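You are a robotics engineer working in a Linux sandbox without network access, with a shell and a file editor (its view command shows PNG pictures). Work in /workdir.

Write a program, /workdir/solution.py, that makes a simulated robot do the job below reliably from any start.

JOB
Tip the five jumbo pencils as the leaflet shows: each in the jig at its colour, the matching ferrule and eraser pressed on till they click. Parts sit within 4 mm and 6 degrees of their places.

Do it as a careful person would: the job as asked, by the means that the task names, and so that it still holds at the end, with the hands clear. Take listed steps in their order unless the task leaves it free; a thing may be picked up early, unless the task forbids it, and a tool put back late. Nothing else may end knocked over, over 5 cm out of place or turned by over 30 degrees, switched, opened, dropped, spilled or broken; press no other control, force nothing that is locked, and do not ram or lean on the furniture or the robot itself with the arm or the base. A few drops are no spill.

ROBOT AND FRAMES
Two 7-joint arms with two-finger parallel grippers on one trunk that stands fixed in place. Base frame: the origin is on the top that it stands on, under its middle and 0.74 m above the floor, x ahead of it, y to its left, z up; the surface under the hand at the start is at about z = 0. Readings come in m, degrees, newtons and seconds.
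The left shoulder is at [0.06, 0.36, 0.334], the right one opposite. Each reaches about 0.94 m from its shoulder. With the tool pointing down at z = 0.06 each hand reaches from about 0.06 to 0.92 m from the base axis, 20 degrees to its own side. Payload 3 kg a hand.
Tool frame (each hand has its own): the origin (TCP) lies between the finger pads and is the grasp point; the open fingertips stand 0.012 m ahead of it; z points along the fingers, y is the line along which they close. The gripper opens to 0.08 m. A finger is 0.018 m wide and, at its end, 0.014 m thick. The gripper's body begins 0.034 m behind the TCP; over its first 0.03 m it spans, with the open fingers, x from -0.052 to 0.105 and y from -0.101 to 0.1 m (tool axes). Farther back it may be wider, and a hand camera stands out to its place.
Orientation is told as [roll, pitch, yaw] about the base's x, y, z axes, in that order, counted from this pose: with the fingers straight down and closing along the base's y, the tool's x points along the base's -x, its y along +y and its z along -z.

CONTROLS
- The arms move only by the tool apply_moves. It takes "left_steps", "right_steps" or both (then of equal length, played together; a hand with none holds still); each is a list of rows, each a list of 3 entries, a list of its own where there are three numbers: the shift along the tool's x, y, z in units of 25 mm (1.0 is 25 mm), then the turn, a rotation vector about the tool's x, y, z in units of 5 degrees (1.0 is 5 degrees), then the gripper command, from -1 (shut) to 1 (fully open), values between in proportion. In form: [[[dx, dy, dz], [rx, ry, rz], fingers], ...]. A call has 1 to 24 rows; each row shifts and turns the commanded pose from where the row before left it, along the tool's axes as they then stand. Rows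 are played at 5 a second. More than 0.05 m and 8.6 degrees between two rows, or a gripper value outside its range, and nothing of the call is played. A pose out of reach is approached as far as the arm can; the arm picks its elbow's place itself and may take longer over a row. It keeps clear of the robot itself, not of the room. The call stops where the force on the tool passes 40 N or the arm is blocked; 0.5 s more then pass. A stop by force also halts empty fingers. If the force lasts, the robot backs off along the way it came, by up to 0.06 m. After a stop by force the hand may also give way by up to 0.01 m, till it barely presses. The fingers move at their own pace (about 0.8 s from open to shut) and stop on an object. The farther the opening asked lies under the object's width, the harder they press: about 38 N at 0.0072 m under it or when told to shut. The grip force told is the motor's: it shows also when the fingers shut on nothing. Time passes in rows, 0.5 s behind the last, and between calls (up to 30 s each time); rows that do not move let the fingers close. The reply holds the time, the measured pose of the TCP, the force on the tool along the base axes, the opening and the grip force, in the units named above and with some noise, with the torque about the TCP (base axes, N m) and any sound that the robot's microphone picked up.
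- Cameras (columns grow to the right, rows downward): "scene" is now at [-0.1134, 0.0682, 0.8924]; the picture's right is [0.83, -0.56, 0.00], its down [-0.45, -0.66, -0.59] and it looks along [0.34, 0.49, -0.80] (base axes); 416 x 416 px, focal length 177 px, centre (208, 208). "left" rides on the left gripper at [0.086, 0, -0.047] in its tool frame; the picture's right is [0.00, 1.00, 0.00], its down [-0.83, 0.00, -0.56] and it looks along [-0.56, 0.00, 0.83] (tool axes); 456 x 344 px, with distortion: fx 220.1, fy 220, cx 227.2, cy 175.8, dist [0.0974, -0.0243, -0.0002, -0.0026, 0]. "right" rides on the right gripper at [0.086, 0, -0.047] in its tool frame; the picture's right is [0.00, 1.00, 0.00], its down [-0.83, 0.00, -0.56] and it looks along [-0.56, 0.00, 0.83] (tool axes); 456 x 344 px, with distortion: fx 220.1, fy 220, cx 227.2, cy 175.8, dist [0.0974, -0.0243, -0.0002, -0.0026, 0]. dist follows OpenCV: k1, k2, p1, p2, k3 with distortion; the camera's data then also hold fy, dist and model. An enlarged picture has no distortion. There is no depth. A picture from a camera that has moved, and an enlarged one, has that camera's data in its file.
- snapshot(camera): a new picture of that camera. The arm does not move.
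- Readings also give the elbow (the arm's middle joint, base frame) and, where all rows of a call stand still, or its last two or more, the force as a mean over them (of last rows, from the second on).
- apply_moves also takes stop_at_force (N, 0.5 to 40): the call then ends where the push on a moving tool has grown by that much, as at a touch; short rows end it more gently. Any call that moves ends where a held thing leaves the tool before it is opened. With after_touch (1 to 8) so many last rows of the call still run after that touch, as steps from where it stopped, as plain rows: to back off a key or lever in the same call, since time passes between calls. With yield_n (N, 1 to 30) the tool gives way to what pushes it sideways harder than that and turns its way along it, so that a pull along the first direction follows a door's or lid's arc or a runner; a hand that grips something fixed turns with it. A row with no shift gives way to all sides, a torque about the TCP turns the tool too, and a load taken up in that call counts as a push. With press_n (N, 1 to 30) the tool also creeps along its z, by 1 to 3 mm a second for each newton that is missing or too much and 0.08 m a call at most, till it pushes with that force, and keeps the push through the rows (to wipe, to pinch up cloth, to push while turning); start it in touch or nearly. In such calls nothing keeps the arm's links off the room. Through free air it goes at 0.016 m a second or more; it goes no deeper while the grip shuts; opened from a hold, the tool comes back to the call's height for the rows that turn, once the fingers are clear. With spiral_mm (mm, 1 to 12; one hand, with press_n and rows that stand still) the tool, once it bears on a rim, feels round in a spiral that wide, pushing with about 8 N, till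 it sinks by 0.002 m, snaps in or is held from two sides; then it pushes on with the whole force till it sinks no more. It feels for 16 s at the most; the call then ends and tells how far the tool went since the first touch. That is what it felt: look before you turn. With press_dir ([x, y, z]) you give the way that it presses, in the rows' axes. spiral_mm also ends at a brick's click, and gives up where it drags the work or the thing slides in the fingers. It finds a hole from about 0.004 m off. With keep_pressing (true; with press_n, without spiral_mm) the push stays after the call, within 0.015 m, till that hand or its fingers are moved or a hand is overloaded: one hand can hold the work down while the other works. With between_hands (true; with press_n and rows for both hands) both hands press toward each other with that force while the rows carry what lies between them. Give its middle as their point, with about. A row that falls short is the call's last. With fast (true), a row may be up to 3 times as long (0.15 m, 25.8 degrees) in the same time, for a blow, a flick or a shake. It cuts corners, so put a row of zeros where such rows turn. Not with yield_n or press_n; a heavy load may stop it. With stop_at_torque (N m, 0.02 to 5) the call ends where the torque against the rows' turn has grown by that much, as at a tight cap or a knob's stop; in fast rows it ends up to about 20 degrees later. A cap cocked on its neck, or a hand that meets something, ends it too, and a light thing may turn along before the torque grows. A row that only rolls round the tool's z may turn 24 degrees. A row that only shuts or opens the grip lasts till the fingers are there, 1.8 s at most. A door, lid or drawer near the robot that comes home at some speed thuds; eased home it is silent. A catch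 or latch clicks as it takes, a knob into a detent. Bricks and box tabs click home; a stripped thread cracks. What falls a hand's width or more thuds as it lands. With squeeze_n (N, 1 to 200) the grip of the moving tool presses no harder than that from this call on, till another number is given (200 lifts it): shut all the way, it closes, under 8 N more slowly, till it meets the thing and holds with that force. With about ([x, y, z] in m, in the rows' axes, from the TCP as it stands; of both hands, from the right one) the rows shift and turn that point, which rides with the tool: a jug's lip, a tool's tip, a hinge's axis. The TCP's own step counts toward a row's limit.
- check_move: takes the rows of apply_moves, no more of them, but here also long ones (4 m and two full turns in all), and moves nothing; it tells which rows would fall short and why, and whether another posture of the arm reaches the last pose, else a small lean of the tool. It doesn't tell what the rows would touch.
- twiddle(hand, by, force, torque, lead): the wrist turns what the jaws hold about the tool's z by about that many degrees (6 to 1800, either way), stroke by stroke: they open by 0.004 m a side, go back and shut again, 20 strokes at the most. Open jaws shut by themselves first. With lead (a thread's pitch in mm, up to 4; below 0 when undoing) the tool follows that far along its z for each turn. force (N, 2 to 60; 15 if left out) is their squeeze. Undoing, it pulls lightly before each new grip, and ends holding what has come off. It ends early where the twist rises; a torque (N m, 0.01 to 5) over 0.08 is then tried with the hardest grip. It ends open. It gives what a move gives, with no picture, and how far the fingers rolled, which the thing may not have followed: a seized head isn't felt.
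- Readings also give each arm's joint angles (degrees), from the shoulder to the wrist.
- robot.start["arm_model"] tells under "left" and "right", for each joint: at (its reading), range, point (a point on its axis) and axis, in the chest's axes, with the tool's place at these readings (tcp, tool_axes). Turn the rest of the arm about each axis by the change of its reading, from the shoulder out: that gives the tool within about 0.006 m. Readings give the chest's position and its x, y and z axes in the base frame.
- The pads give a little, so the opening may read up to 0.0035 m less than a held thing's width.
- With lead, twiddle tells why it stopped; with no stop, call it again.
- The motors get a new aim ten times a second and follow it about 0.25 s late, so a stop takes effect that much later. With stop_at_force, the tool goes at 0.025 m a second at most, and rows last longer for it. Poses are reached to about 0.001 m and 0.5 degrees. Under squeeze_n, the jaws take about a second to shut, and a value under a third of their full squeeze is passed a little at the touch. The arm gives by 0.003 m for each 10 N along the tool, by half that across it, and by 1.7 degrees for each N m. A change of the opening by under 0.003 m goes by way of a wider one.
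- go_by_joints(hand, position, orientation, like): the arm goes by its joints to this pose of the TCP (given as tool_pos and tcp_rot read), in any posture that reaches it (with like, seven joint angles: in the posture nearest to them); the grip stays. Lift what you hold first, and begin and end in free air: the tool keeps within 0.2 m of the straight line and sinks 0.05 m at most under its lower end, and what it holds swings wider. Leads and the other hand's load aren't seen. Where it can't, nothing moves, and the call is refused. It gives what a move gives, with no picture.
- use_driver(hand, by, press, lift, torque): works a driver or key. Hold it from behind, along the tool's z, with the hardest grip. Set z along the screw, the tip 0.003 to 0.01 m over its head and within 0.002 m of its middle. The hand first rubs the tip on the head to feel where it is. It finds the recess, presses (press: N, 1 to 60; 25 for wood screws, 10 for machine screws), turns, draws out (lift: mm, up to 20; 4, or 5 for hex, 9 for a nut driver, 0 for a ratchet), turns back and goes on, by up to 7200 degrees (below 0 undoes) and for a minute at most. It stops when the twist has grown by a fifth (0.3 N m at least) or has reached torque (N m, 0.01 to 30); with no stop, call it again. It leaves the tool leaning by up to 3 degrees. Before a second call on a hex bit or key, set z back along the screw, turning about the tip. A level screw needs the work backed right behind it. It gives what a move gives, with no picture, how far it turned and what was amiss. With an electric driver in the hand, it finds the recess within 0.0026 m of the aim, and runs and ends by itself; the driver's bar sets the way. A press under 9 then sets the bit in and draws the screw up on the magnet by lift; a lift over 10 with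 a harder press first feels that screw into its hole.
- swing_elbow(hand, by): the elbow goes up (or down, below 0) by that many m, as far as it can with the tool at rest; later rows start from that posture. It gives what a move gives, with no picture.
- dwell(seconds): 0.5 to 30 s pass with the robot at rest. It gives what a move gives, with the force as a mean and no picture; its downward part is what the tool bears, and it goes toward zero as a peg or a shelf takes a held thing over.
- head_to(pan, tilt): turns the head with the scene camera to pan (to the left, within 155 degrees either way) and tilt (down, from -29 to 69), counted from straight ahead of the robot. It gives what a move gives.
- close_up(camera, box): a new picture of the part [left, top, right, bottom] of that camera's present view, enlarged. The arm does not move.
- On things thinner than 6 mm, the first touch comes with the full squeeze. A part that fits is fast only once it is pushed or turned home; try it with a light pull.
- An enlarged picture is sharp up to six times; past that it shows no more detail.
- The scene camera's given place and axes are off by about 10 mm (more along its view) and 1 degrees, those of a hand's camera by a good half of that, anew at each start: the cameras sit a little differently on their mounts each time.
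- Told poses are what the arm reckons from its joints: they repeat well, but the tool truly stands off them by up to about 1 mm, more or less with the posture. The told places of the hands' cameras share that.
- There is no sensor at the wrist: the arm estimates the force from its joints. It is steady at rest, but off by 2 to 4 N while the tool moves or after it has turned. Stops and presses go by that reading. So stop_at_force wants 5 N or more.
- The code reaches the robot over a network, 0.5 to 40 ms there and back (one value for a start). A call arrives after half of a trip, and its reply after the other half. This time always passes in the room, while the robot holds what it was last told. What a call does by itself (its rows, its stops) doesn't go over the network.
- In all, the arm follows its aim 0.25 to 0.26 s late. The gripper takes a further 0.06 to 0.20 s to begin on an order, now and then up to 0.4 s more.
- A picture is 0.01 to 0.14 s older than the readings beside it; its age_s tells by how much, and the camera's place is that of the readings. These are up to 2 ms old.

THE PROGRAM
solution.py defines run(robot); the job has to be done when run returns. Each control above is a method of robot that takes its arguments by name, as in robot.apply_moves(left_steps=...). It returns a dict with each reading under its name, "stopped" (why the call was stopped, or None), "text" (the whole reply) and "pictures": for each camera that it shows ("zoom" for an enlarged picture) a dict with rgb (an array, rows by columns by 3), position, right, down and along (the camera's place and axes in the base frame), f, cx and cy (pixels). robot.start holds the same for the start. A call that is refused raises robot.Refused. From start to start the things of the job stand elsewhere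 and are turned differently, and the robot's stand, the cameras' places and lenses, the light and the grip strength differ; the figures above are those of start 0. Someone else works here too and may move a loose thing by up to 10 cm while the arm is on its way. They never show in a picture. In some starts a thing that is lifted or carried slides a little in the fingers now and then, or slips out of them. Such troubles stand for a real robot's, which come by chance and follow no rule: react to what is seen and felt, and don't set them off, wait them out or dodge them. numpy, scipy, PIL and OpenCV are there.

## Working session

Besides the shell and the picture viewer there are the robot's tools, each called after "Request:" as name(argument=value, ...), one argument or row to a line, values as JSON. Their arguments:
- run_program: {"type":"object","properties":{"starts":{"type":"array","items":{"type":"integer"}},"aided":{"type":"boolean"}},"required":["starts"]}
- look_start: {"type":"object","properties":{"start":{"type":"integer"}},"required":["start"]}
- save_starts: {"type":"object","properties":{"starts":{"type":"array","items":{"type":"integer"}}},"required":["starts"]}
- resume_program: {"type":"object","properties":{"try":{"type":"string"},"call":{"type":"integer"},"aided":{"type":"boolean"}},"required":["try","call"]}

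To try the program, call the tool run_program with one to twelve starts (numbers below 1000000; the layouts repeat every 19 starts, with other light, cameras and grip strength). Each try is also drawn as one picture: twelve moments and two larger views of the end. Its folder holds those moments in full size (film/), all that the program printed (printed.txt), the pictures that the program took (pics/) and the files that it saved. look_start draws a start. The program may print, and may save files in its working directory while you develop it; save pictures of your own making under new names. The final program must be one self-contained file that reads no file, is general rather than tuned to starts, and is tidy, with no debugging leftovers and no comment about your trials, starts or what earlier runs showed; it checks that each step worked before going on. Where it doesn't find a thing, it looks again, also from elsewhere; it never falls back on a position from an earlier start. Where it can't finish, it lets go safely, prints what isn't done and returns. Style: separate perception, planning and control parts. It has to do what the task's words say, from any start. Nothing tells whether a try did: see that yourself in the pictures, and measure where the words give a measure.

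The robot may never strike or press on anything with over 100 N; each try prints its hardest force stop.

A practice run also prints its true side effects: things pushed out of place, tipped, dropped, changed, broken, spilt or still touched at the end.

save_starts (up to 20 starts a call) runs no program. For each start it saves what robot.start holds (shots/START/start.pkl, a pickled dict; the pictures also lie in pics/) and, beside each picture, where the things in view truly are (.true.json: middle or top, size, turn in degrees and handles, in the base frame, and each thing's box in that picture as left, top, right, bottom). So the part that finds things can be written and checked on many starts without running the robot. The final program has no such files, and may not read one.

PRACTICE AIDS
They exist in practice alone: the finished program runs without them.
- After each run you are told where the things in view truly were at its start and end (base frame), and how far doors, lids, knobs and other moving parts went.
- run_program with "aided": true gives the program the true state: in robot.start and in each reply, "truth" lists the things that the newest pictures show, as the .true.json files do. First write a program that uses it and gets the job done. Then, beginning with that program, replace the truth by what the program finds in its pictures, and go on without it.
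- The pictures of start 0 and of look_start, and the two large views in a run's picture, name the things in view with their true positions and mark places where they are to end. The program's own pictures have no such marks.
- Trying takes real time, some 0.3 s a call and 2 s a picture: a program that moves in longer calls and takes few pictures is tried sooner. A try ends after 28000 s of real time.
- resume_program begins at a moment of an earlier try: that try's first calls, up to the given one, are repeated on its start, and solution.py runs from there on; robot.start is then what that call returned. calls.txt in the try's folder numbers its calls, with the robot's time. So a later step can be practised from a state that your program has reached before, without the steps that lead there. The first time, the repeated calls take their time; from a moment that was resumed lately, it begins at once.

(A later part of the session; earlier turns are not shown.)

View /workdir/pics/fin039.png

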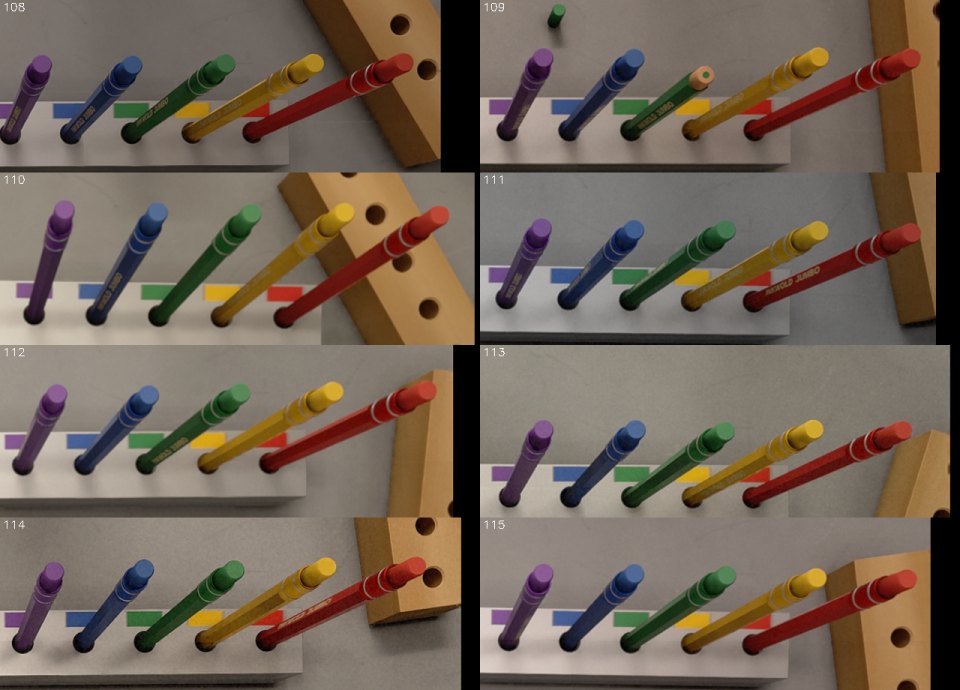

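View /workdir/pics/m.png

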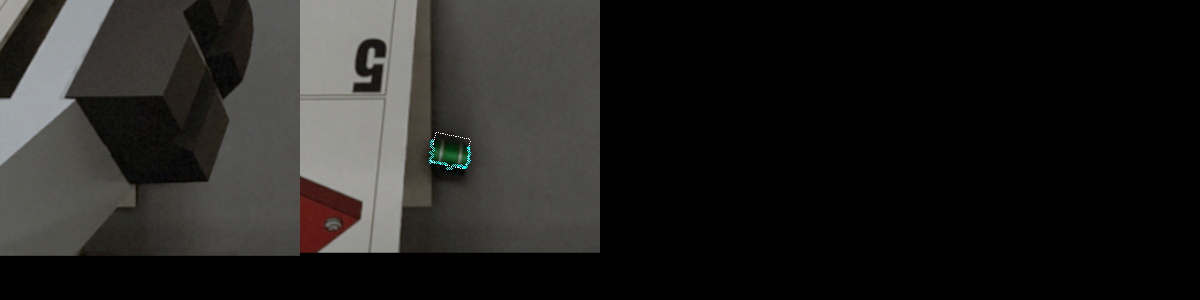

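View /workdir/pics/b.png

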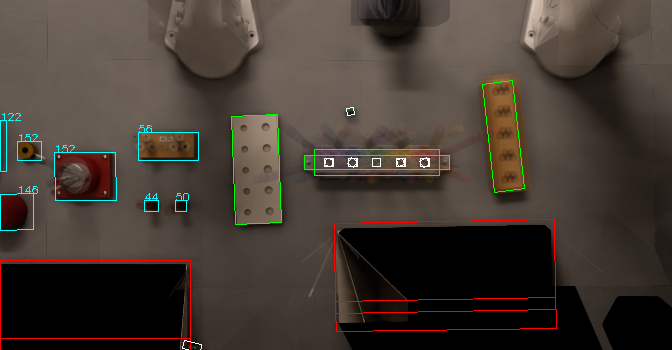

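```bash
cd /workdir && cmp solution.py /tmp/final_038.py && echo same && wc -l src/*.py && cat dev/t8.py && cat mk.sh
```

```text
same
  462 src/1_model.py
  227 src/2_views.py
  154 src/3_rods.py
  196 src/4_bench.py
  218 src/5_motion.py
  308 src/6_grips.py
  194 src/7_control.py
  361 src/8_job.py
 2120 total
exec(open('dev/ld.py').read())
import os
Bench.loose_parts=lambda s:[p for p in s.parts if p.pose is not None and not p.fitted]
st=pickle.load(open(glob.glob('shots/*/start.pkl')[0],'rb'))
M={s:ArmModel(st['arm_model'][s],st['chest position']) for s in('left','right')}
def yp(t):
    e=Rotation.from_matrix(t.R@TOOL_DOWN).as_euler('xyz',degrees=True); return '%d/%d'%(round(e[2]),round(e[1]))
def pl(m): return best_descent(P.room(m.side,b.solids([m.part]),opening_for(m.grip)),m.places,m.grip).tool@m.grip
for s in sys.argv[1:]:
    if s.isdigit():
        f='dev/bench%s.pkl'%s
        if not os.path.exists(f):
            V,b=load14(int(s)); t=time.time(); read_bench(V,b); print(s,round(time.time()-t),score(b,LAY[int(s)%19]))
            sol=lambda S:[(s.pose.p,s.pose.R,s.half,s.radius) for s in S]; pr=lambda p:p and (p.p,p.R)
            pickle.dump(dict(jig=pr(b.jig),parts=[(pr(p.pose),p.fitted) for p in b.parts],leaflets=sol(b.leaflets),trays=sol(b.trays),clutter=sol(b.clutter)),open(f,'wb'))
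    else: f=s
    b=load_bench(f); P=Planner(b,M); out=[]; t0=time.time()
    for p in b.loose_parts(): p.sense=-int(p.stacked)
    while b.loose_parts():
        L=b.loose_parts(); due=[p for p in L if p.kind is L[0].kind]
        try: m=P.next_move(due)
        except Mishap as e: out.append('FAIL '+str(e)); m=None; p=due[0]
        else:
            p=m.part; out.append('%s%s:%s %s %.1f%s'%(p.colour[0],p.kind.name[0],m.side[0].upper(),yp(m.descent.tool),m.cost,'' if not m.places else '->ASIDE%s%s'%(pl(m).p[:2].round(2),'askew'*bool(is_askew(m.grip)))))
        if m and m.places: p.pose=pl(m)
        elif m and not p.upright and not p.sense and p.kind is not PENCIL: p.pose=b.seat(p); p.sense=-1
        else: p.pose=b.seat(p); p.fitted=True
    print(s,'%ds'%(time.time()-t0),', '.join(out),flush=True)
#!/bin/sh
# mk.sh        -> final program ; mk.sh dev [extra files] -> with the logging wrapper
if [ "$1" = dev ]; then shift; cat src/*.py dev/wrap.py "$@" > solution.py; else cat src/*.py > solution.py; fi
python -m py_compile solution.py
```

```bash
cd /workdir && cat src/1_model.py src/4_*.py
```

```text
"""Tip five jumbo pencils: stand each in the jig at its colour, then press on ferrules and erasers.

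The file has five parts: models, perception, planning, control and the job itself.
Lengths are in metres and angles in degrees, in the base frame unless said otherwise.
"""
import itertools
from collections import Counter
from dataclasses import dataclass, field, replace
from functools import cached_property, lru_cache

import cv2
import numpy as np
from scipy.optimize import least_squares
from scipy.spatial.distance import cdist
from scipy.spatial.transform import Rotation

# ======================================================================================
# Models: geometry, the parts, the robot and the bench
# ======================================================================================

X, Y, UP = np.eye(3)
UPRIGHT = 0.85   # a rod whose axis rises more steeply than this stands; otherwise it lies


class Mishap(Exception):
    """A step could not be planned, or did not turn out as intended."""


class NoWay(Mishap):
    """An arm cannot get where it was to go; nothing has been disturbed."""


def unit(vector):
    return vector / np.linalg.norm(vector, axis=-1, keepdims=True)


def turn(axis, degrees):
    """Rotation matrix about a unit axis (a stack of them for an array of angles)."""
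    return Rotation.from_rotvec(np.multiply.outer(np.radians(degrees), axis)).as_matrix()


def angle_between(a, b):
    return np.degrees(np.arccos(np.clip(unit(a) @ unit(b), -1, 1)))


def axes_along(axis):
    """Axes whose z is the given direction and whose y is level."""
    level = np.cross(UP, axis)
    level = unit(level) if np.linalg.norm(level) > 1e-6 else Y
    return np.column_stack([np.cross(level, axis), level, axis])


@dataclass(frozen=True, eq=False)
class Pose:
    p: np.ndarray
    R: np.ndarray = field(default_factory=lambda: np.eye(3))

    def __matmul__(self, other):
        return Pose(self.p + self.R @ other.p, self.R @ other.R)

    def inverse(self):
        return Pose(-self.R.T @ self.p, self.R.T)

    def apply(self, points):
        return np.asarray(points) @ self.R.T + self.p

    def shifted(self, by):
        return Pose(self.p + by, self.R)


@dataclass(frozen=True, eq=False)
class Solid:
    """A box whose cross-section is grown by a radius; with no width, a cylinder along its z."""
    pose: Pose
    half: tuple
    radius: float = 0.0

    @staticmethod
    def cylinder(start, end, radius):
        start, end = np.asarray(start, float), np.asarray(end, float)
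        pose = Pose((start + end) / 2, axes_along(unit(end - start)))
        return Solid(pose, (0, 0, np.linalg.norm(end - start) / 2), radius)

    @staticmethod
    def slab(foot, size, radius=0.0):
        return Solid(foot.shifted(UP * size[2] / 2), tuple(np.divide(size, 2)), radius)

    @property
    def top(self):
        return self.pose.p[2] + self.half[2]

    def corners(self, margin):
        signs = np.array(list(itertools.product((-1, 1), repeat=3)))
        return self.pose.apply(signs * np.add(self.half, self.radius + margin))

    def distance(self, points):
        return rounded_box_distance((points - self.pose.p) @ self.pose.R, self.half, self.radius)


def rounded_box_distance(local_points, half, radius):
    x, y, z = np.moveaxis(np.abs(local_points) - half, -1, 0)
    return _corner_distance(_corner_distance(x, y) - radius, z)


def _corner_distance(a, b):
    return np.hypot(np.maximum(a, 0), np.maximum(b, 0)) + np.minimum(np.maximum(a, b), 0)


@dataclass(frozen=True)
class Patch:
    """A stretch of a rod that has one tint."""
    circles: tuple             # (height, radius) of the circles that bound it
    finish: str = "paint"
    shown_below: float = 1.0   # above this, another patch covers its outline
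    swell: float = 0.00005     # how much thicker or thinner it may look

    def tint(self, colour, height):
        """Close to the bench, which it mirrors, yellow metal looks as dull as brass."""
        if self.finish == "metal" and colour == "yellow" and height < 0.05:
            return "brass"
        return "wood" if self.finish == "wood" else colour


@dataclass(frozen=True, eq=False)
class Kind:
    """A sort of part. All are round rods; heights count from the rod's foot."""
    name: str
    radius: float
    length: float
    seat: float      # height of the foot over the bench once assembled
    entry: float     # how far it goes into or onto its mate
    bare: float      # length at the foot that the fingers leave free
    slide: float     # how far it may slide out of the fingers unnoticed
    play: float      # how far apart the spots lie at which its seat is felt for
    patches: tuple


COLOURS = ("red", "yellow", "green", "blue", "purple")   # along the jig, as the leaflet has it
PENCIL = Kind("pencil", 0.0066, 0.138, 0.006, 0.030, 0.108, 0.0235, 0.0033,
              (Patch(((0, 0.0065), (0.130, 0.0065)), shown_below=0.129, swell=0.001),
               Patch(((0.130, 0.0054), (0.137, 0.0054), (0.138, 0.0045)), "wood"),
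               Patch(((0.138, 0.002),))))
FERRULE = Kind("ferrule", 0.007, 0.018, 0.136, 0.008, 0.007, 0.0045, 0.0022,
               (Patch(((0, 0.0068), (0.018, 0.0068)), "metal"),))
ERASER = Kind("eraser", 0.0055, 0.021, 0.146, 0.008, 0.0115, 0.0045, 0.002,
              (Patch(((0, 0.0045), (0.001, 0.0054), (0.020, 0.0054), (0.021, 0.0045))),))
KINDS = (PENCIL, FERRULE, ERASER)                        # in the order of the leaflet's steps

JIG_SIZE = (0.052, 0.248, 0.036)
JIG_EARS_SIZE = (0.028, 0.288, 0.009)
JIG_PITCH = 0.048
LABEL_SIZE = (0.012, 0.028)
LABEL_OFFSET = -0.018
BLOCK_SIZE = (0.216, 0.060, 0.032)
BLOCK_PITCH = 0.042
BLOCK_FLOOR = 0.008
BOARD_SIZE = (0.216, 0.090, 0.012)
LEAFLET_SIZE = (0.193, 0.420, 0.265)
LEAFLET_RIDGE = 0.152   # how far its top lies behind its front edge
MAST = [Solid.cylinder((0, 0, 0), (0, 0, 0.09), 0.054),   # the stand of the scene camera
        Solid(Pose(np.array([0.01, 0, 0.096])), (0.062, 0.026, 0.016), 0.005),
        Solid.cylinder((0, 0, 0.11), (-0.15, 0, 0.95), 0.034)]


def jig_point(colour, across=0.0, height=JIG_SIZE[2]):
    """A point at the station of that colour, in the jig's own frame."""
    return np.array([across, (2 - COLOURS.index(colour)) * JIG_PITCH, height])


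@dataclass(eq=False)
class Part:
    """Its pose lies at the middle of its foot, z along it; None while its place is unknown."""
    kind: Kind
    colour: str
    pose: Pose = None
    fitted: bool = False
    sense: int = 0   # a tip's ends look alike, yet one alone clicks: its foot (1), its top (-1)

    def __str__(self):
        return f"{self.colour} {self.kind.name}"

    @property
    def axis(self):
        return self.pose.R[:, 2]

    @property
    def upright(self):
        return self.axis[2] > UPRIGHT

    @property
    def inverted(self):
        return self.upright and self.sense < 0

    @property
    def stacked(self):
        return self.upright and self.pose.p[2] > PENCIL.bare

    @property
    def span(self):
        """The stretch of its length to go by in pictures."""
        if self.stacked:
            return self.kind.entry, 1
        return (self.kind.length - 0.05 if self.upright else -1), 1

    @property
    def middle(self):
        return self.at(self.kind.length / 2)

    @property
    def ends(self):
        return np.array([self.at(0), self.at(self.kind.length)])

    @property
    def poses(self):
        """The poses to grip it by: plumb if it stands; if a tip lies, with either end as foot."""
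        if self.upright:
            return [Pose(self.at(self.kind.bare + 0.01) - UP * (self.kind.bare + 0.01))]
        ends = np.maximum(self.ends, (-np.inf, -np.inf, self.kind.radius))
        both = [Pose(foot, axes_along(unit(top - foot))) for foot, top in (ends, ends[::-1])]
        if self.kind is PENCIL or self.sense:
            return [both[int(self.sense < 0)]]
        return both

    def note(self, pose):
        """Take a new pose. What is known of its ends holds if it is still about where it was."""
        now = replace(self, pose=pose)
        stayed = pose and self.pose and np.linalg.norm(now.middle - self.middle) < 0.03
        self.sense *= round(now.axis @ self.axis) if stayed else 0
        self.pose = pose

    def at(self, height):
        return self.pose.p + self.axis * height

    def solid(self):
        return Solid.cylinder(*self.ends, self.kind.radius + 0.0015)


@dataclass
class Bench:
    """What is known of the things around the robot."""
    parts: list
    jig: Pose = None
    leaflets: list = field(default_factory=list)
    trays: list = field(default_factory=list)     # the pencil block and the tip board
    clutter: list = field(default_factory=list)

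    def part(self, kind, colour):
        return next(p for p in self.parts if p.kind is kind and p.colour == colour)

    def stack(self, part):
        """The parts of the same colour that go under this one, from the jig up."""
        return [self.part(kind, part.colour) for kind in KINDS[:KINDS.index(part.kind)]]

    def seat(self, part):
        return Pose(self.jig.apply(jig_point(part.colour, height=part.kind.seat)))

    def loose_tips(self):
        return [part for part in self.parts
                if part.kind is not PENCIL and part.pose is not None and not part.fitted]

    def tips_near(self, parts):
        """The other loose tips that may be in the way of these parts, the nearest first."""
        distances = {tip: min((np.linalg.norm(tip.middle - p.middle) for p in parts), default=1)
                     for tip in self.loose_tips() if tip not in parts}
        return sorted((tip for tip in distances if distances[tip] < 0.06), key=distances.get)

    def ready_parts(self):
        """The parts that are still to be fitted and have all that goes under them in place."""
        return [part for part in self.parts
                if not part.fitted and all(under.fitted for under in self.stack(part))]

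    def seated_solids(self, part):
        """The other parts that may be in their seats by the time this one is due."""
        return [replace(other, pose=self.seat(other)).solid() for other in self.parts
                if other.kind.seat < part.kind.seat
                or other.kind is part.kind and other.colour != part.colour]

    def jig_solids(self):
        if self.jig is None:
            return []
        return [Solid.slab(self.jig, size, 0.0005) for size in (JIG_SIZE, JIG_EARS_SIZE)]

    def block_holes(self):
        return [block.pose.apply(X * step * BLOCK_PITCH) for block in self.trays
                if block.top > BOARD_SIZE[2] + 0.005 for step in range(-2, 3)]

    def walls(self):
        """Bounds for the arms: the bench's depth, and their own room or that of the kit."""
        across = 0.0 if self.jig is None else self.jig.p[1]
        middles = (X * 1.71, X * -1.3, Y * (1 + max(0.7, across + 0.55)),
                   Y * (-1 + min(-0.7, across - 0.7)))
        return [Solid(Pose(middle), (1, 1, 2)) for middle in middles]

    def furniture(self):
        return MAST + self.walls() + self.jig_solids() + self.leaflets + self.trays + self.clutter

    def part_solids(self, without=()):
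        names = [str(part) for part in without]
        return [p.solid() for p in self.parts if p.pose is not None and str(p) not in names]

    def solids(self, without=()):
        return self.furniture() + self.part_solids(without)

    def rested(self, kind, pose):
        """A part's pose, raised if it was seen lower than the surface under it allows."""
        middle = pose.apply(UP * kind.length / 2)
        if pose.R[2, 2] > UPRIGHT:
            return pose.shifted(UP * max(0, -pose.p[2]))
        return pose.shifted(UP * np.clip(self.ground(middle) + kind.radius - middle[2], 0, 0.004))

    def ground(self, point):
        """Height of the surface under a point."""
        spot = np.array([point[0], point[1], 0.004])
        return max([s.top for s in self.jig_solids() + self.trays if s.distance(spot) < -s.radius],
                   default=0.0)


def leaflet_solids(front):
    """The two leaning faces of a tent card, from the pose of its front edge."""
    depth, width, height = LEAFLET_SIZE
    ridge = np.array([LEAFLET_RIDGE, 0, height])
    return [Solid(front @ Pose((foot + ridge) / 2, axes_along(unit(ridge - foot))),
                  (0.002, width / 2 + 0.004, np.linalg.norm(ridge - foot) / 2 + 0.008), 0.006)
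            for foot in (X * 0, X * depth)]


FULL_OPENING = 0.08
FINGERTIP = 0.012
FINGER_HALF_WIDTH = 0.009
PAD_CORNER = (0.009, 0.0094, 0.0109)
TOOL_DOWN = np.diag([-1.0, 1.0, -1.0])
CAMERA_MOUNT = Pose(np.array([0.086, 0, -0.047]), turn(Y, -34.2) @ turn(UP, 90))
# The robot's own guard keeps these balls (x, y, z, radius) round the hand off the arms' feet.
GUARDED = np.array([(0, 0.08, -0.055, 0.041), (0, -0.08, -0.055, 0.041),
                    (-0.008, 0, -0.06, 0.063), (0.084, 0, -0.068, 0.041)])


def tool_axes(yaw, pitch):
    """Tool pointing down; a positive pitch leans the hand away from its camera's side."""
    return turn(UP, yaw) @ turn(Y, pitch) @ TOOL_DOWN


def _box_skin(x, y, z, spacing):
    ticks = [np.linspace(a, b, int(np.ceil((b - a) / spacing)) + 1) for a, b in (x, y, z)]
    grid = np.stack(np.meshgrid(*ticks, indexing="ij"), -1)
    skin = np.ones(grid.shape[:3], bool)
    skin[1:-1, 1:-1, 1:-1] = False
    return grid[skin]


def finger_points(opening):
    """Points on the finger at +y, in the tool frame."""
    width = (-FINGER_HALF_WIDTH, FINGER_HALF_WIDTH)
    return np.vstack([_box_skin(width, (0, 0.0145), (-0.009, FINGERTIP), 0.0055),
                      _box_skin((-0.01, 0.01), (0.008, 0.021), (-0.019, -0.012), 0.008),
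                      _box_skin((-0.011, 0.011), (0.01, 0.026), (-0.036, -0.022), 0.008)
                      ]) + Y * opening / 2


@lru_cache(maxsize=None)
def hand_points(opening):
    """Points on the hand in the tool frame, and the margin that each has to keep."""
    finger = finger_points(opening)
    body = np.vstack([_box_skin((-0.019, 0.019), (-0.1, 0.1), (-0.066, -0.036), 0.0125),
                      _box_skin((-0.029, 0.029), (-0.1, 0.1), (-0.16, -0.08), 0.017),
                      _box_skin((-0.052, -0.03), (-0.016, 0.016), (-0.098, -0.048), 0.012),
                      _box_skin((-0.075, -0.04), (-0.08, 0.08), (-0.14, -0.13), 0.02),
                      _box_skin((0.03, 0.08), (-0.005, 0.005), (-0.09, -0.074), 0.012),
                      CAMERA_MOUNT.apply(_box_skin((-0.012, 0.012), (-0.012, 0.012),
                                                   (-0.028, -0.004), 0.012))])
    points = np.vstack([finger, finger * (1, -1, 1), body])
    return points, np.r_[np.zeros(2 * len(finger)), np.full(len(body), 0.004)]


class ArmModel:
    """Kinematics and bulk of an arm. The left one is the mirror image of the right one."""

    UPPER = np.array([0.0825, 0, 0.316])
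    FORE = np.array([-0.0825, 0, 0.384])
    HAND = np.array([-0.088, 0, 0.207])
< truncated lines 381-382 >
... (0, 0, -0.12, 0.062),
              (-0.07, 0, -0.3, 0.095)),
             ((0, 0.06, 0, 0.065), (0, -0.06, 0, 0.065), (0, 0.035, -0.07, 0.06),
              (0, -0.035, -0.07, 0.06)),
             ((0, 0, 0.08, 0.07), (0, 0, 0.16, 0.062), (0.03, 0, 0.24, 0.07),
              (0.0825, 0.055, 0.316, 0.06), (0.0825, -0.055, 0.316, 0.06)),
             ((0, 0, -0.3, 0.065), (0, 0, -0.22, 0.06), (0, 0.05, -0.14, 0.045),
              (0, -0.05, -0.14, 0.045), (0, 0.07, -0.07, 0.042), (0, -0.07, -0.07, 0.042),
              (0, 0.075, 0, 0.054), (0, -0.075, 0, 0.054), (0, 0.035, 0, 0.054),
              (0, -0.035, 0, 0.054), (0, 0, 0, 0.055)),
             ((-0.044, 0, 0, 0.054), (-0.088, 0, -0.035, 0.05), (-0.088, 0, 0.01, 0.048),
              (-0.088, 0, 0.045, 0.047), (-0.088, 0, 0.075, 0.047)))
    TRUNK = slice(0, 9)        # the balls of base and shoulder
    WRIST = slice(-10, None)   # the balls next to the hand

    def __init__(self, description, chest):
        self.shoulder = np.add(chest, description["point"][0])
        self.limits = np.array(description["range"])
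        self.side = np.sign(self.shoulder[1])
        self.feet = [Solid.slab(Pose(self.shoulder * (1, side, 0) - X * 0.045),
                                (0.112, 0.02, 0.14), 0.072) for side in (1, -1)]
        self._mirror = np.diag([1.0, -self.side, 1.0])

    def _frames(self, joints):
        turns = Rotation.from_rotvec(np.radians(joints)[:, None] * [UP, Y, UP, Y, UP, Y, UP])
        first, second, third, fourth, fifth, sixth, seventh = turns.as_matrix()
        origin = np.zeros(3)
        upper = first @ second @ third
        fore = upper @ fourth
        wrist = upper @ self.UPPER + fore @ self.FORE
        hand = fore @ fifth @ sixth
        return [Pose(origin), Pose(origin, first), Pose(origin, upper), Pose(wrist, fore @ fifth),
                Pose(wrist, hand), Pose(wrist + hand @ self.HAND, hand @ seventh)]

    def tool(self, joints):
        tool = self._frames(joints)[-1]
        return Pose(self._mirror @ tool.p + self.shoulder, self._mirror @ tool.R @ self._mirror)

    def balls(self, joints):
        centres = [frame.apply(np.array(balls)[:, :3])
                   for frame, balls in zip(self._frames(joints), self.BALLS)]
        radii = np.array([ball[3] for balls in self.BALLS for ball in balls])
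        return np.vstack(centres) @ self._mirror + self.shoulder, radii

    def postures(self, tool, margin=4.0):
        """Joint angles that reach a tool pose, one row each, found by stepping the last joint."""
        last = np.arange(self.limits[6, 0], self.limits[6, 1], 3.0)
        hand = self._mirror @ tool.R @ self._mirror @ turn(UP, -last)
        wrist = self._mirror @ (tool.p - self.shoulder) - hand @ self.HAND
        upper, fore = np.linalg.norm(self.UPPER), np.linalg.norm(self.FORE)
        bend = ((wrist ** 2).sum(1) - upper ** 2 - fore ** 2) / (2 * upper * fore)
        fourth = np.degrees(np.arccos(np.clip(bend, -1, 1))) + angle_between(self.UPPER, self.FORE)
        in_fore = turn(Y, -fourth) @ self.UPPER + self.FORE
        in_hand = np.einsum("nji,nj->ni", hand, wrist)
        fold = in_fore[:, 2] / np.hypot(in_hand[:, 0], in_hand[:, 2])
        rows = np.flatnonzero((np.abs(bend) < 0.96) & (np.abs(fold) < 1))
        if not len(rows):
            return np.empty((0, 7))
        sense = np.repeat([1, -1], len(rows))
        rows = np.tile(rows, 2)
        last, hand, fourth, in_fore, in_hand, fold = (
            values[rows] for values in (last, hand, fourth, in_fore, in_hand, fold))
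        sixth = np.degrees(sense * np.arccos(fold) - np.arctan2(in_hand[:, 0], in_hand[:, 2]))
        folded = np.einsum("nij,nj->ni", turn(Y, sixth), in_hand)
        fifth = np.degrees(np.arctan2(0, in_fore[:, 0]) - np.arctan2(folded[:, 1], folded[:, 0]))
        arm = hand @ turn(Y, -sixth) @ turn(UP, -fifth) @ turn(Y, -fourth)
        shoulder = np.degrees([np.arctan2(arm[:, 1, 2], arm[:, 0, 2]),
                               np.arccos(np.clip(arm[:, 2, 2], -1, 1)),
                               np.arctan2(arm[:, 2, 1], -arm[:, 2, 0])]).T
        joints = np.column_stack([shoulder, fourth, fifth, sixth, last])
        joints = np.vstack([joints, joints * (1, -1, 1, 1, 1, 1, 1) + (180, 0, 180, 0, 0, 0, 0)])
        joints[:, :6] = (joints[:, :6] + 180) % 360 - 180
        return joints[self.slack(joints).min(1) > margin]

    def is_handy(self, spot):
        """Whether a spot on the bench is within easy reach."""
        return 0.25 < np.linalg.norm((spot - self.shoulder)[:2]) < 0.66

    def slack(self, joints):
        """How far each joint is from its nearer limit."""
        return np.minimum(joints - self.limits[:, 0], self.limits[:, 1] - joints)


# --- The whole bench, from a row of views from above

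class TopView:
    """Maps of the bench: what the views agree on at a given height."""

    CELL = 0.002

    def __init__(self, views):
        self.views = views
        across = [view.pose.p[1] for view in views]
        self._corner = np.array([-0.08, min(across) - 0.3])
        self._shape = (420, int((max(across) - min(across) + 0.55) / self.CELL))

    def point(self, cells, height=0.0):
        return np.insert(self._corner + np.multiply(cells, self.CELL), 2, height, axis=-1)

    def _layer(self, view, image, height):
        pixels = np.float32([(0, 0), (1, 0), (1, 1), (0, 1)]) * np.float32(view.size)
        cells = (view.on_level(pixels, height)[:, :2] - self._corner) / self.CELL
        onto = cv2.getPerspectiveTransform(pixels, np.float32(cells[:, ::-1]))
        return cv2.warpPerspective(cv2.blur(np.float32(image), (3, 3)), onto, self._shape[::-1])

    def votes(self, mask_of, height):
        """The share of the views that have each cell within their mask."""
        votes = sum(self._layer(v, mask_of(v) & v.unhidden, height) for v in self.views)
        return votes / np.maximum(sum(self._layer(v, v.unhidden, height) for v in self.views), 1.3)

    def edges(self, image_of, height):
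        """Which way an image rises across its edges, in x and in y, and where it was seen."""
        total, count = 0.0, 0.0
        for view in self.views:
            seen = cv2.erode(self._layer(view, view.unhidden, height), np.ones((7, 7))) > 0.99
            layer = cv2.GaussianBlur(self._layer(view, image_of(view), height), (0, 0), 1.2)
            slope = np.array(np.gradient(layer))
            total, count = total + seen * slope / (np.hypot(*slope) + 0.04), count + seen
        return np.float32([*total / np.maximum(count, 1), count > 0])

    def peaks(self, score, least, apart):
        """The cells where a score is highest, best first."""
        score = score.copy()
        while score.max() > least:
            cell = np.unravel_index(score.argmax(), score.shape)
            cv2.circle(score, (int(cell[1]), int(cell[0])), int(apart / self.CELL), 0, -1)
            yield cell

    def outlines(self, edges, corners, yaws, least):
        """Poses at which a chain of corners (anticlockwise round the bright side) lies on edges."""
        reach = int(np.linalg.norm(corners, axis=1).max() / self.CELL) + 2
        best, best_yaw = np.zeros((2, *self._shape), np.float32)
        for yaw in yaws:
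            chain = np.array(corners) @ turn(UP, yaw)[:2, :2].T / self.CELL + reach
            kernel = np.zeros((2 * reach + 1, 2 * reach + 1, 3), np.float32)
            for a, b in zip(chain, chain[1:]):
                rows, columns = np.linspace(a, b, int(np.linalg.norm(b - a))).round().astype(int).T
                np.add.at(kernel, (rows, columns), np.r_[unit(b - a)[::-1] * (-1, 1), -0.2])
            kernel /= np.linalg.norm(kernel, axis=2).sum()
            score = sum(cv2.filter2D(edges[i], -1, kernel[..., i], borderType=cv2.BORDER_CONSTANT)
                        for i in range(3))
            best_yaw[score > best], best = yaw, np.maximum(score, best)
        return [Pose(self.point(cell), turn(UP, best_yaw[cell]))
                for cell in self.peaks(best, least, 0.35)]

    def cover(self, solids, margin):
        """The cells over which any of these solids stands."""
        covered = np.zeros(self._shape, np.uint8)
        for solid in solids:
            cells = (solid.corners(margin)[:, :2] - self._corner)[:, ::-1] / self.CELL
            cv2.fillConvexPoly(covered, cv2.convexHull(cells.round().astype(np.int32)), 1)
        return covered.astype(bool)


def brightness(view):
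    return view.brightness


def find_leaflets(top, jig):
    """The tent cards beyond the jig, by the long straight edge on which their front stands."""
    width = LEAFLET_SIZE[1]
    fronts = top.outlines(top.edges(brightness, 0.0), [(0, width / 2), (0, -width / 2)],
                          np.arange(-40, 40.1, 1.0), 0.15)
    return [solid for front in fronts if front.p[0] > jig.p[0] for solid in leaflet_solids(front)]


def find_trays(top):
    """The wooden pencil block and the pale tip board."""
    trays = []
    for size, image_of in ((BLOCK_SIZE, lambda view: view.mask("wood")), (BOARD_SIZE, brightness)):
        corners = np.array([(1, 1), (-1, 1), (-1, -1), (1, -1), (1, 1)]) * size[:2] / 2
        found = top.outlines(top.edges(image_of, size[2]), corners, np.arange(0, 180, 2), 0.1)
        trays += [Solid.slab(foot, size, 0.0005) for foot in found[:1]]
    return trays


def low_votes(top, colour):
    """Where the colour is on the bench or on one of the low things on it."""
    return np.max([top.votes(lambda view: view.mask(colour), height)
                   for height in (0.008, 0.018, 0.03, 0.042)], axis=0)


def standing_out(votes):
    """Keeps the patches that are no larger than a part."""
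    return cv2.blur(votes, (5, 5)) - 1.5 * cv2.blur(votes, (21, 21))


def find_in_seat(views, bench, part):
    """The pose of a part if the views show it in its seat, with nothing on it; or None."""
    seated = replace(part, pose=bench.seat(part))
    seen = fit_rod(views, part.kind, part.colour, seated.pose, SEATED, seated.span)
    near = np.linalg.norm(seen.middle - seated.middle) < 0.004
    return seen.pose if near and credible([seen]) else None


def find_pencil(top, colour, bench):
    """The pose of a pencil: in the block, standing elsewhere, or lying; or None."""
    votes = np.mean([top.votes(lambda view: view.mask(colour), height)
                     for height in np.linspace(0.045, 0.125, 6)], axis=0)
    peaks = itertools.islice(top.peaks(standing_out(votes), 0.12, 0.02), 3)
    tries = [fit_rod(top.views, PENCIL, colour, Pose(np.r_[spot[:2], height]),
                     Leeway(0.01, 0.003, 0.5, 0.5), span=(0.09, 1))
             for spot in [*map(top.point, peaks), *bench.block_holes()]
             for height in {BLOCK_FLOOR, bench.ground(spot)}]
    for patch in contours(low_votes(top, colour) > 0.55):
        if 0.07 < max(cv2.minAreaRect(patch)[1]) * top.CELL < 0.17:
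            line = cv2.fitLine(np.float32(patch[:, ::-1]), cv2.DIST_L2, 0, 0.01, 0.01)[:, 0]
            for axis in np.outer((1, -1), np.r_[line[:2], 0]):
                guess = Pose(top.point(line[2:], 0.012) - axis * 0.065, axes_along(axis))
                tries.append(fit_rod(top.views, PENCIL, colour, guess,
                                     Leeway(0.02, 0.02, 10, 15, reach=0.012)))
    return next((bench.rested(PENCIL, sighting.pose) for sighting in credible(tries)), None)


def find_tips(top, colour, kinds, bench, taken):
    """The poses of the loose tips of a colour, by kind, that best explain the views together."""
    score = standing_out(low_votes(top, colour) * ~taken)
    spots = [top.point(cell) for cell in itertools.islice(top.peaks(score, 0.25, 0.012), 5)]
    tries = credible(identify(top.views, kind, colour, spot, bench.ground(spot))
                     for spot in spots for kind in kinds)
    pairs = [(a, b) for a, b in itertools.combinations(tries, 2)
             if a.kind is not b.kind and np.linalg.norm(a.middle - b.middle) > 0.009]
    chosen = max([tries[:1], *pairs], key=lambda some: sum(s.match - LEAST_MATCH for s in some))
    return {sighting.kind: bench.rested(sighting.kind, sighting.pose) for sighting in chosen}


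def find_clutter(top, taken):
    """Boxes round the coloured things that do not belong to the job.

    A thing reaches as high as the views agree on edges above it.
    """
    votes = np.maximum(*(top.votes(lambda view: view.tints > 0, height) for height in (0.01, 0.02)))
    ground = cv2.morphologyEx(np.uint8((votes > 0.6) & ~taken), cv2.MORPH_OPEN, np.ones((4, 4)))
    ground = cv2.morphologyEx(ground, cv2.MORPH_CLOSE, np.ones((13, 13)))
    heights = np.arange(0.01, 0.15, 0.006)
    layers = np.array([np.hypot(*top.edges(brightness, height)[:2]) for height in heights])
    boxes = []
    for patch in contours(ground):
        (column, row), sides, angle = cv2.minAreaRect(patch)
        foot = Pose(top.point((row, column)), turn(UP, -angle))
        size = np.array([sides[1], sides[0], 0]) * top.CELL
        agreement = np.sort(layers[:, top.cover([Solid.slab(foot, size)], 0.004)])[:, -12]
        height = heights[agreement > 0.87 * agreement.max()].max(initial=0.035) + 0.004
        boxes.append(Solid.slab(foot, size + UP * height, 0.003))
    return boxes


def read_bench(views, bench):
    """Bring all that is known of the bench up to date; gives the parts seen in their seats."""
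    if len(views) < 3:
        raise Mishap("too little of the bench was seen")
    top = TopView(views)
    bench.leaflets = find_leaflets(top, bench.jig) or bench.leaflets
    bench.trays = find_trays(top)
    seated = {}
    for part in bench.parts:
        if pose := find_in_seat(views, bench, part):
            seated |= {under: bench.seat(under) for under in bench.stack(part)} | {part: pose}
    for view, face in itertools.product(views, bench.leaflets):   # they show pictures of parts
        view.blank(face.corners(-0.008))
    pencils = [bench.part(PENCIL, colour) for colour in COLOURS]
    for pencil in pencils:
        pencil.fitted = pencil in seated or bench.part(FERRULE, pencil.colour).fitted
        pencil.pose = bench.seat(pencil) if pencil.fitted \
            else find_pencil(top, pencil.colour, bench)
    labels = Solid(bench.jig @ Pose(jig_point("green", LABEL_OFFSET)), (0.006, JIG_SIZE[1] / 2, 0))
    taken = top.cover([pencil.solid() for pencil in pencils if pencil.pose] + [labels], 0.001)
    for colour in COLOURS:
        tips = [bench.part(kind, colour) for kind in (FERRULE, ERASER)]
        found = find_tips(top, colour, [t.kind for t in tips if t not in seated], bench, taken)
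        for tip in tips:
            tip.fitted &= tip in seated or tip.kind not in found
            if not tip.fitted:
                tip.note(seated.get(tip) or found.get(tip.kind))
    known = MAST + bench.jig_solids() + bench.leaflets + bench.trays + bench.part_solids()
    bench.clutter = find_clutter(top, top.cover(known, 0.008))
    return set(seated)
```

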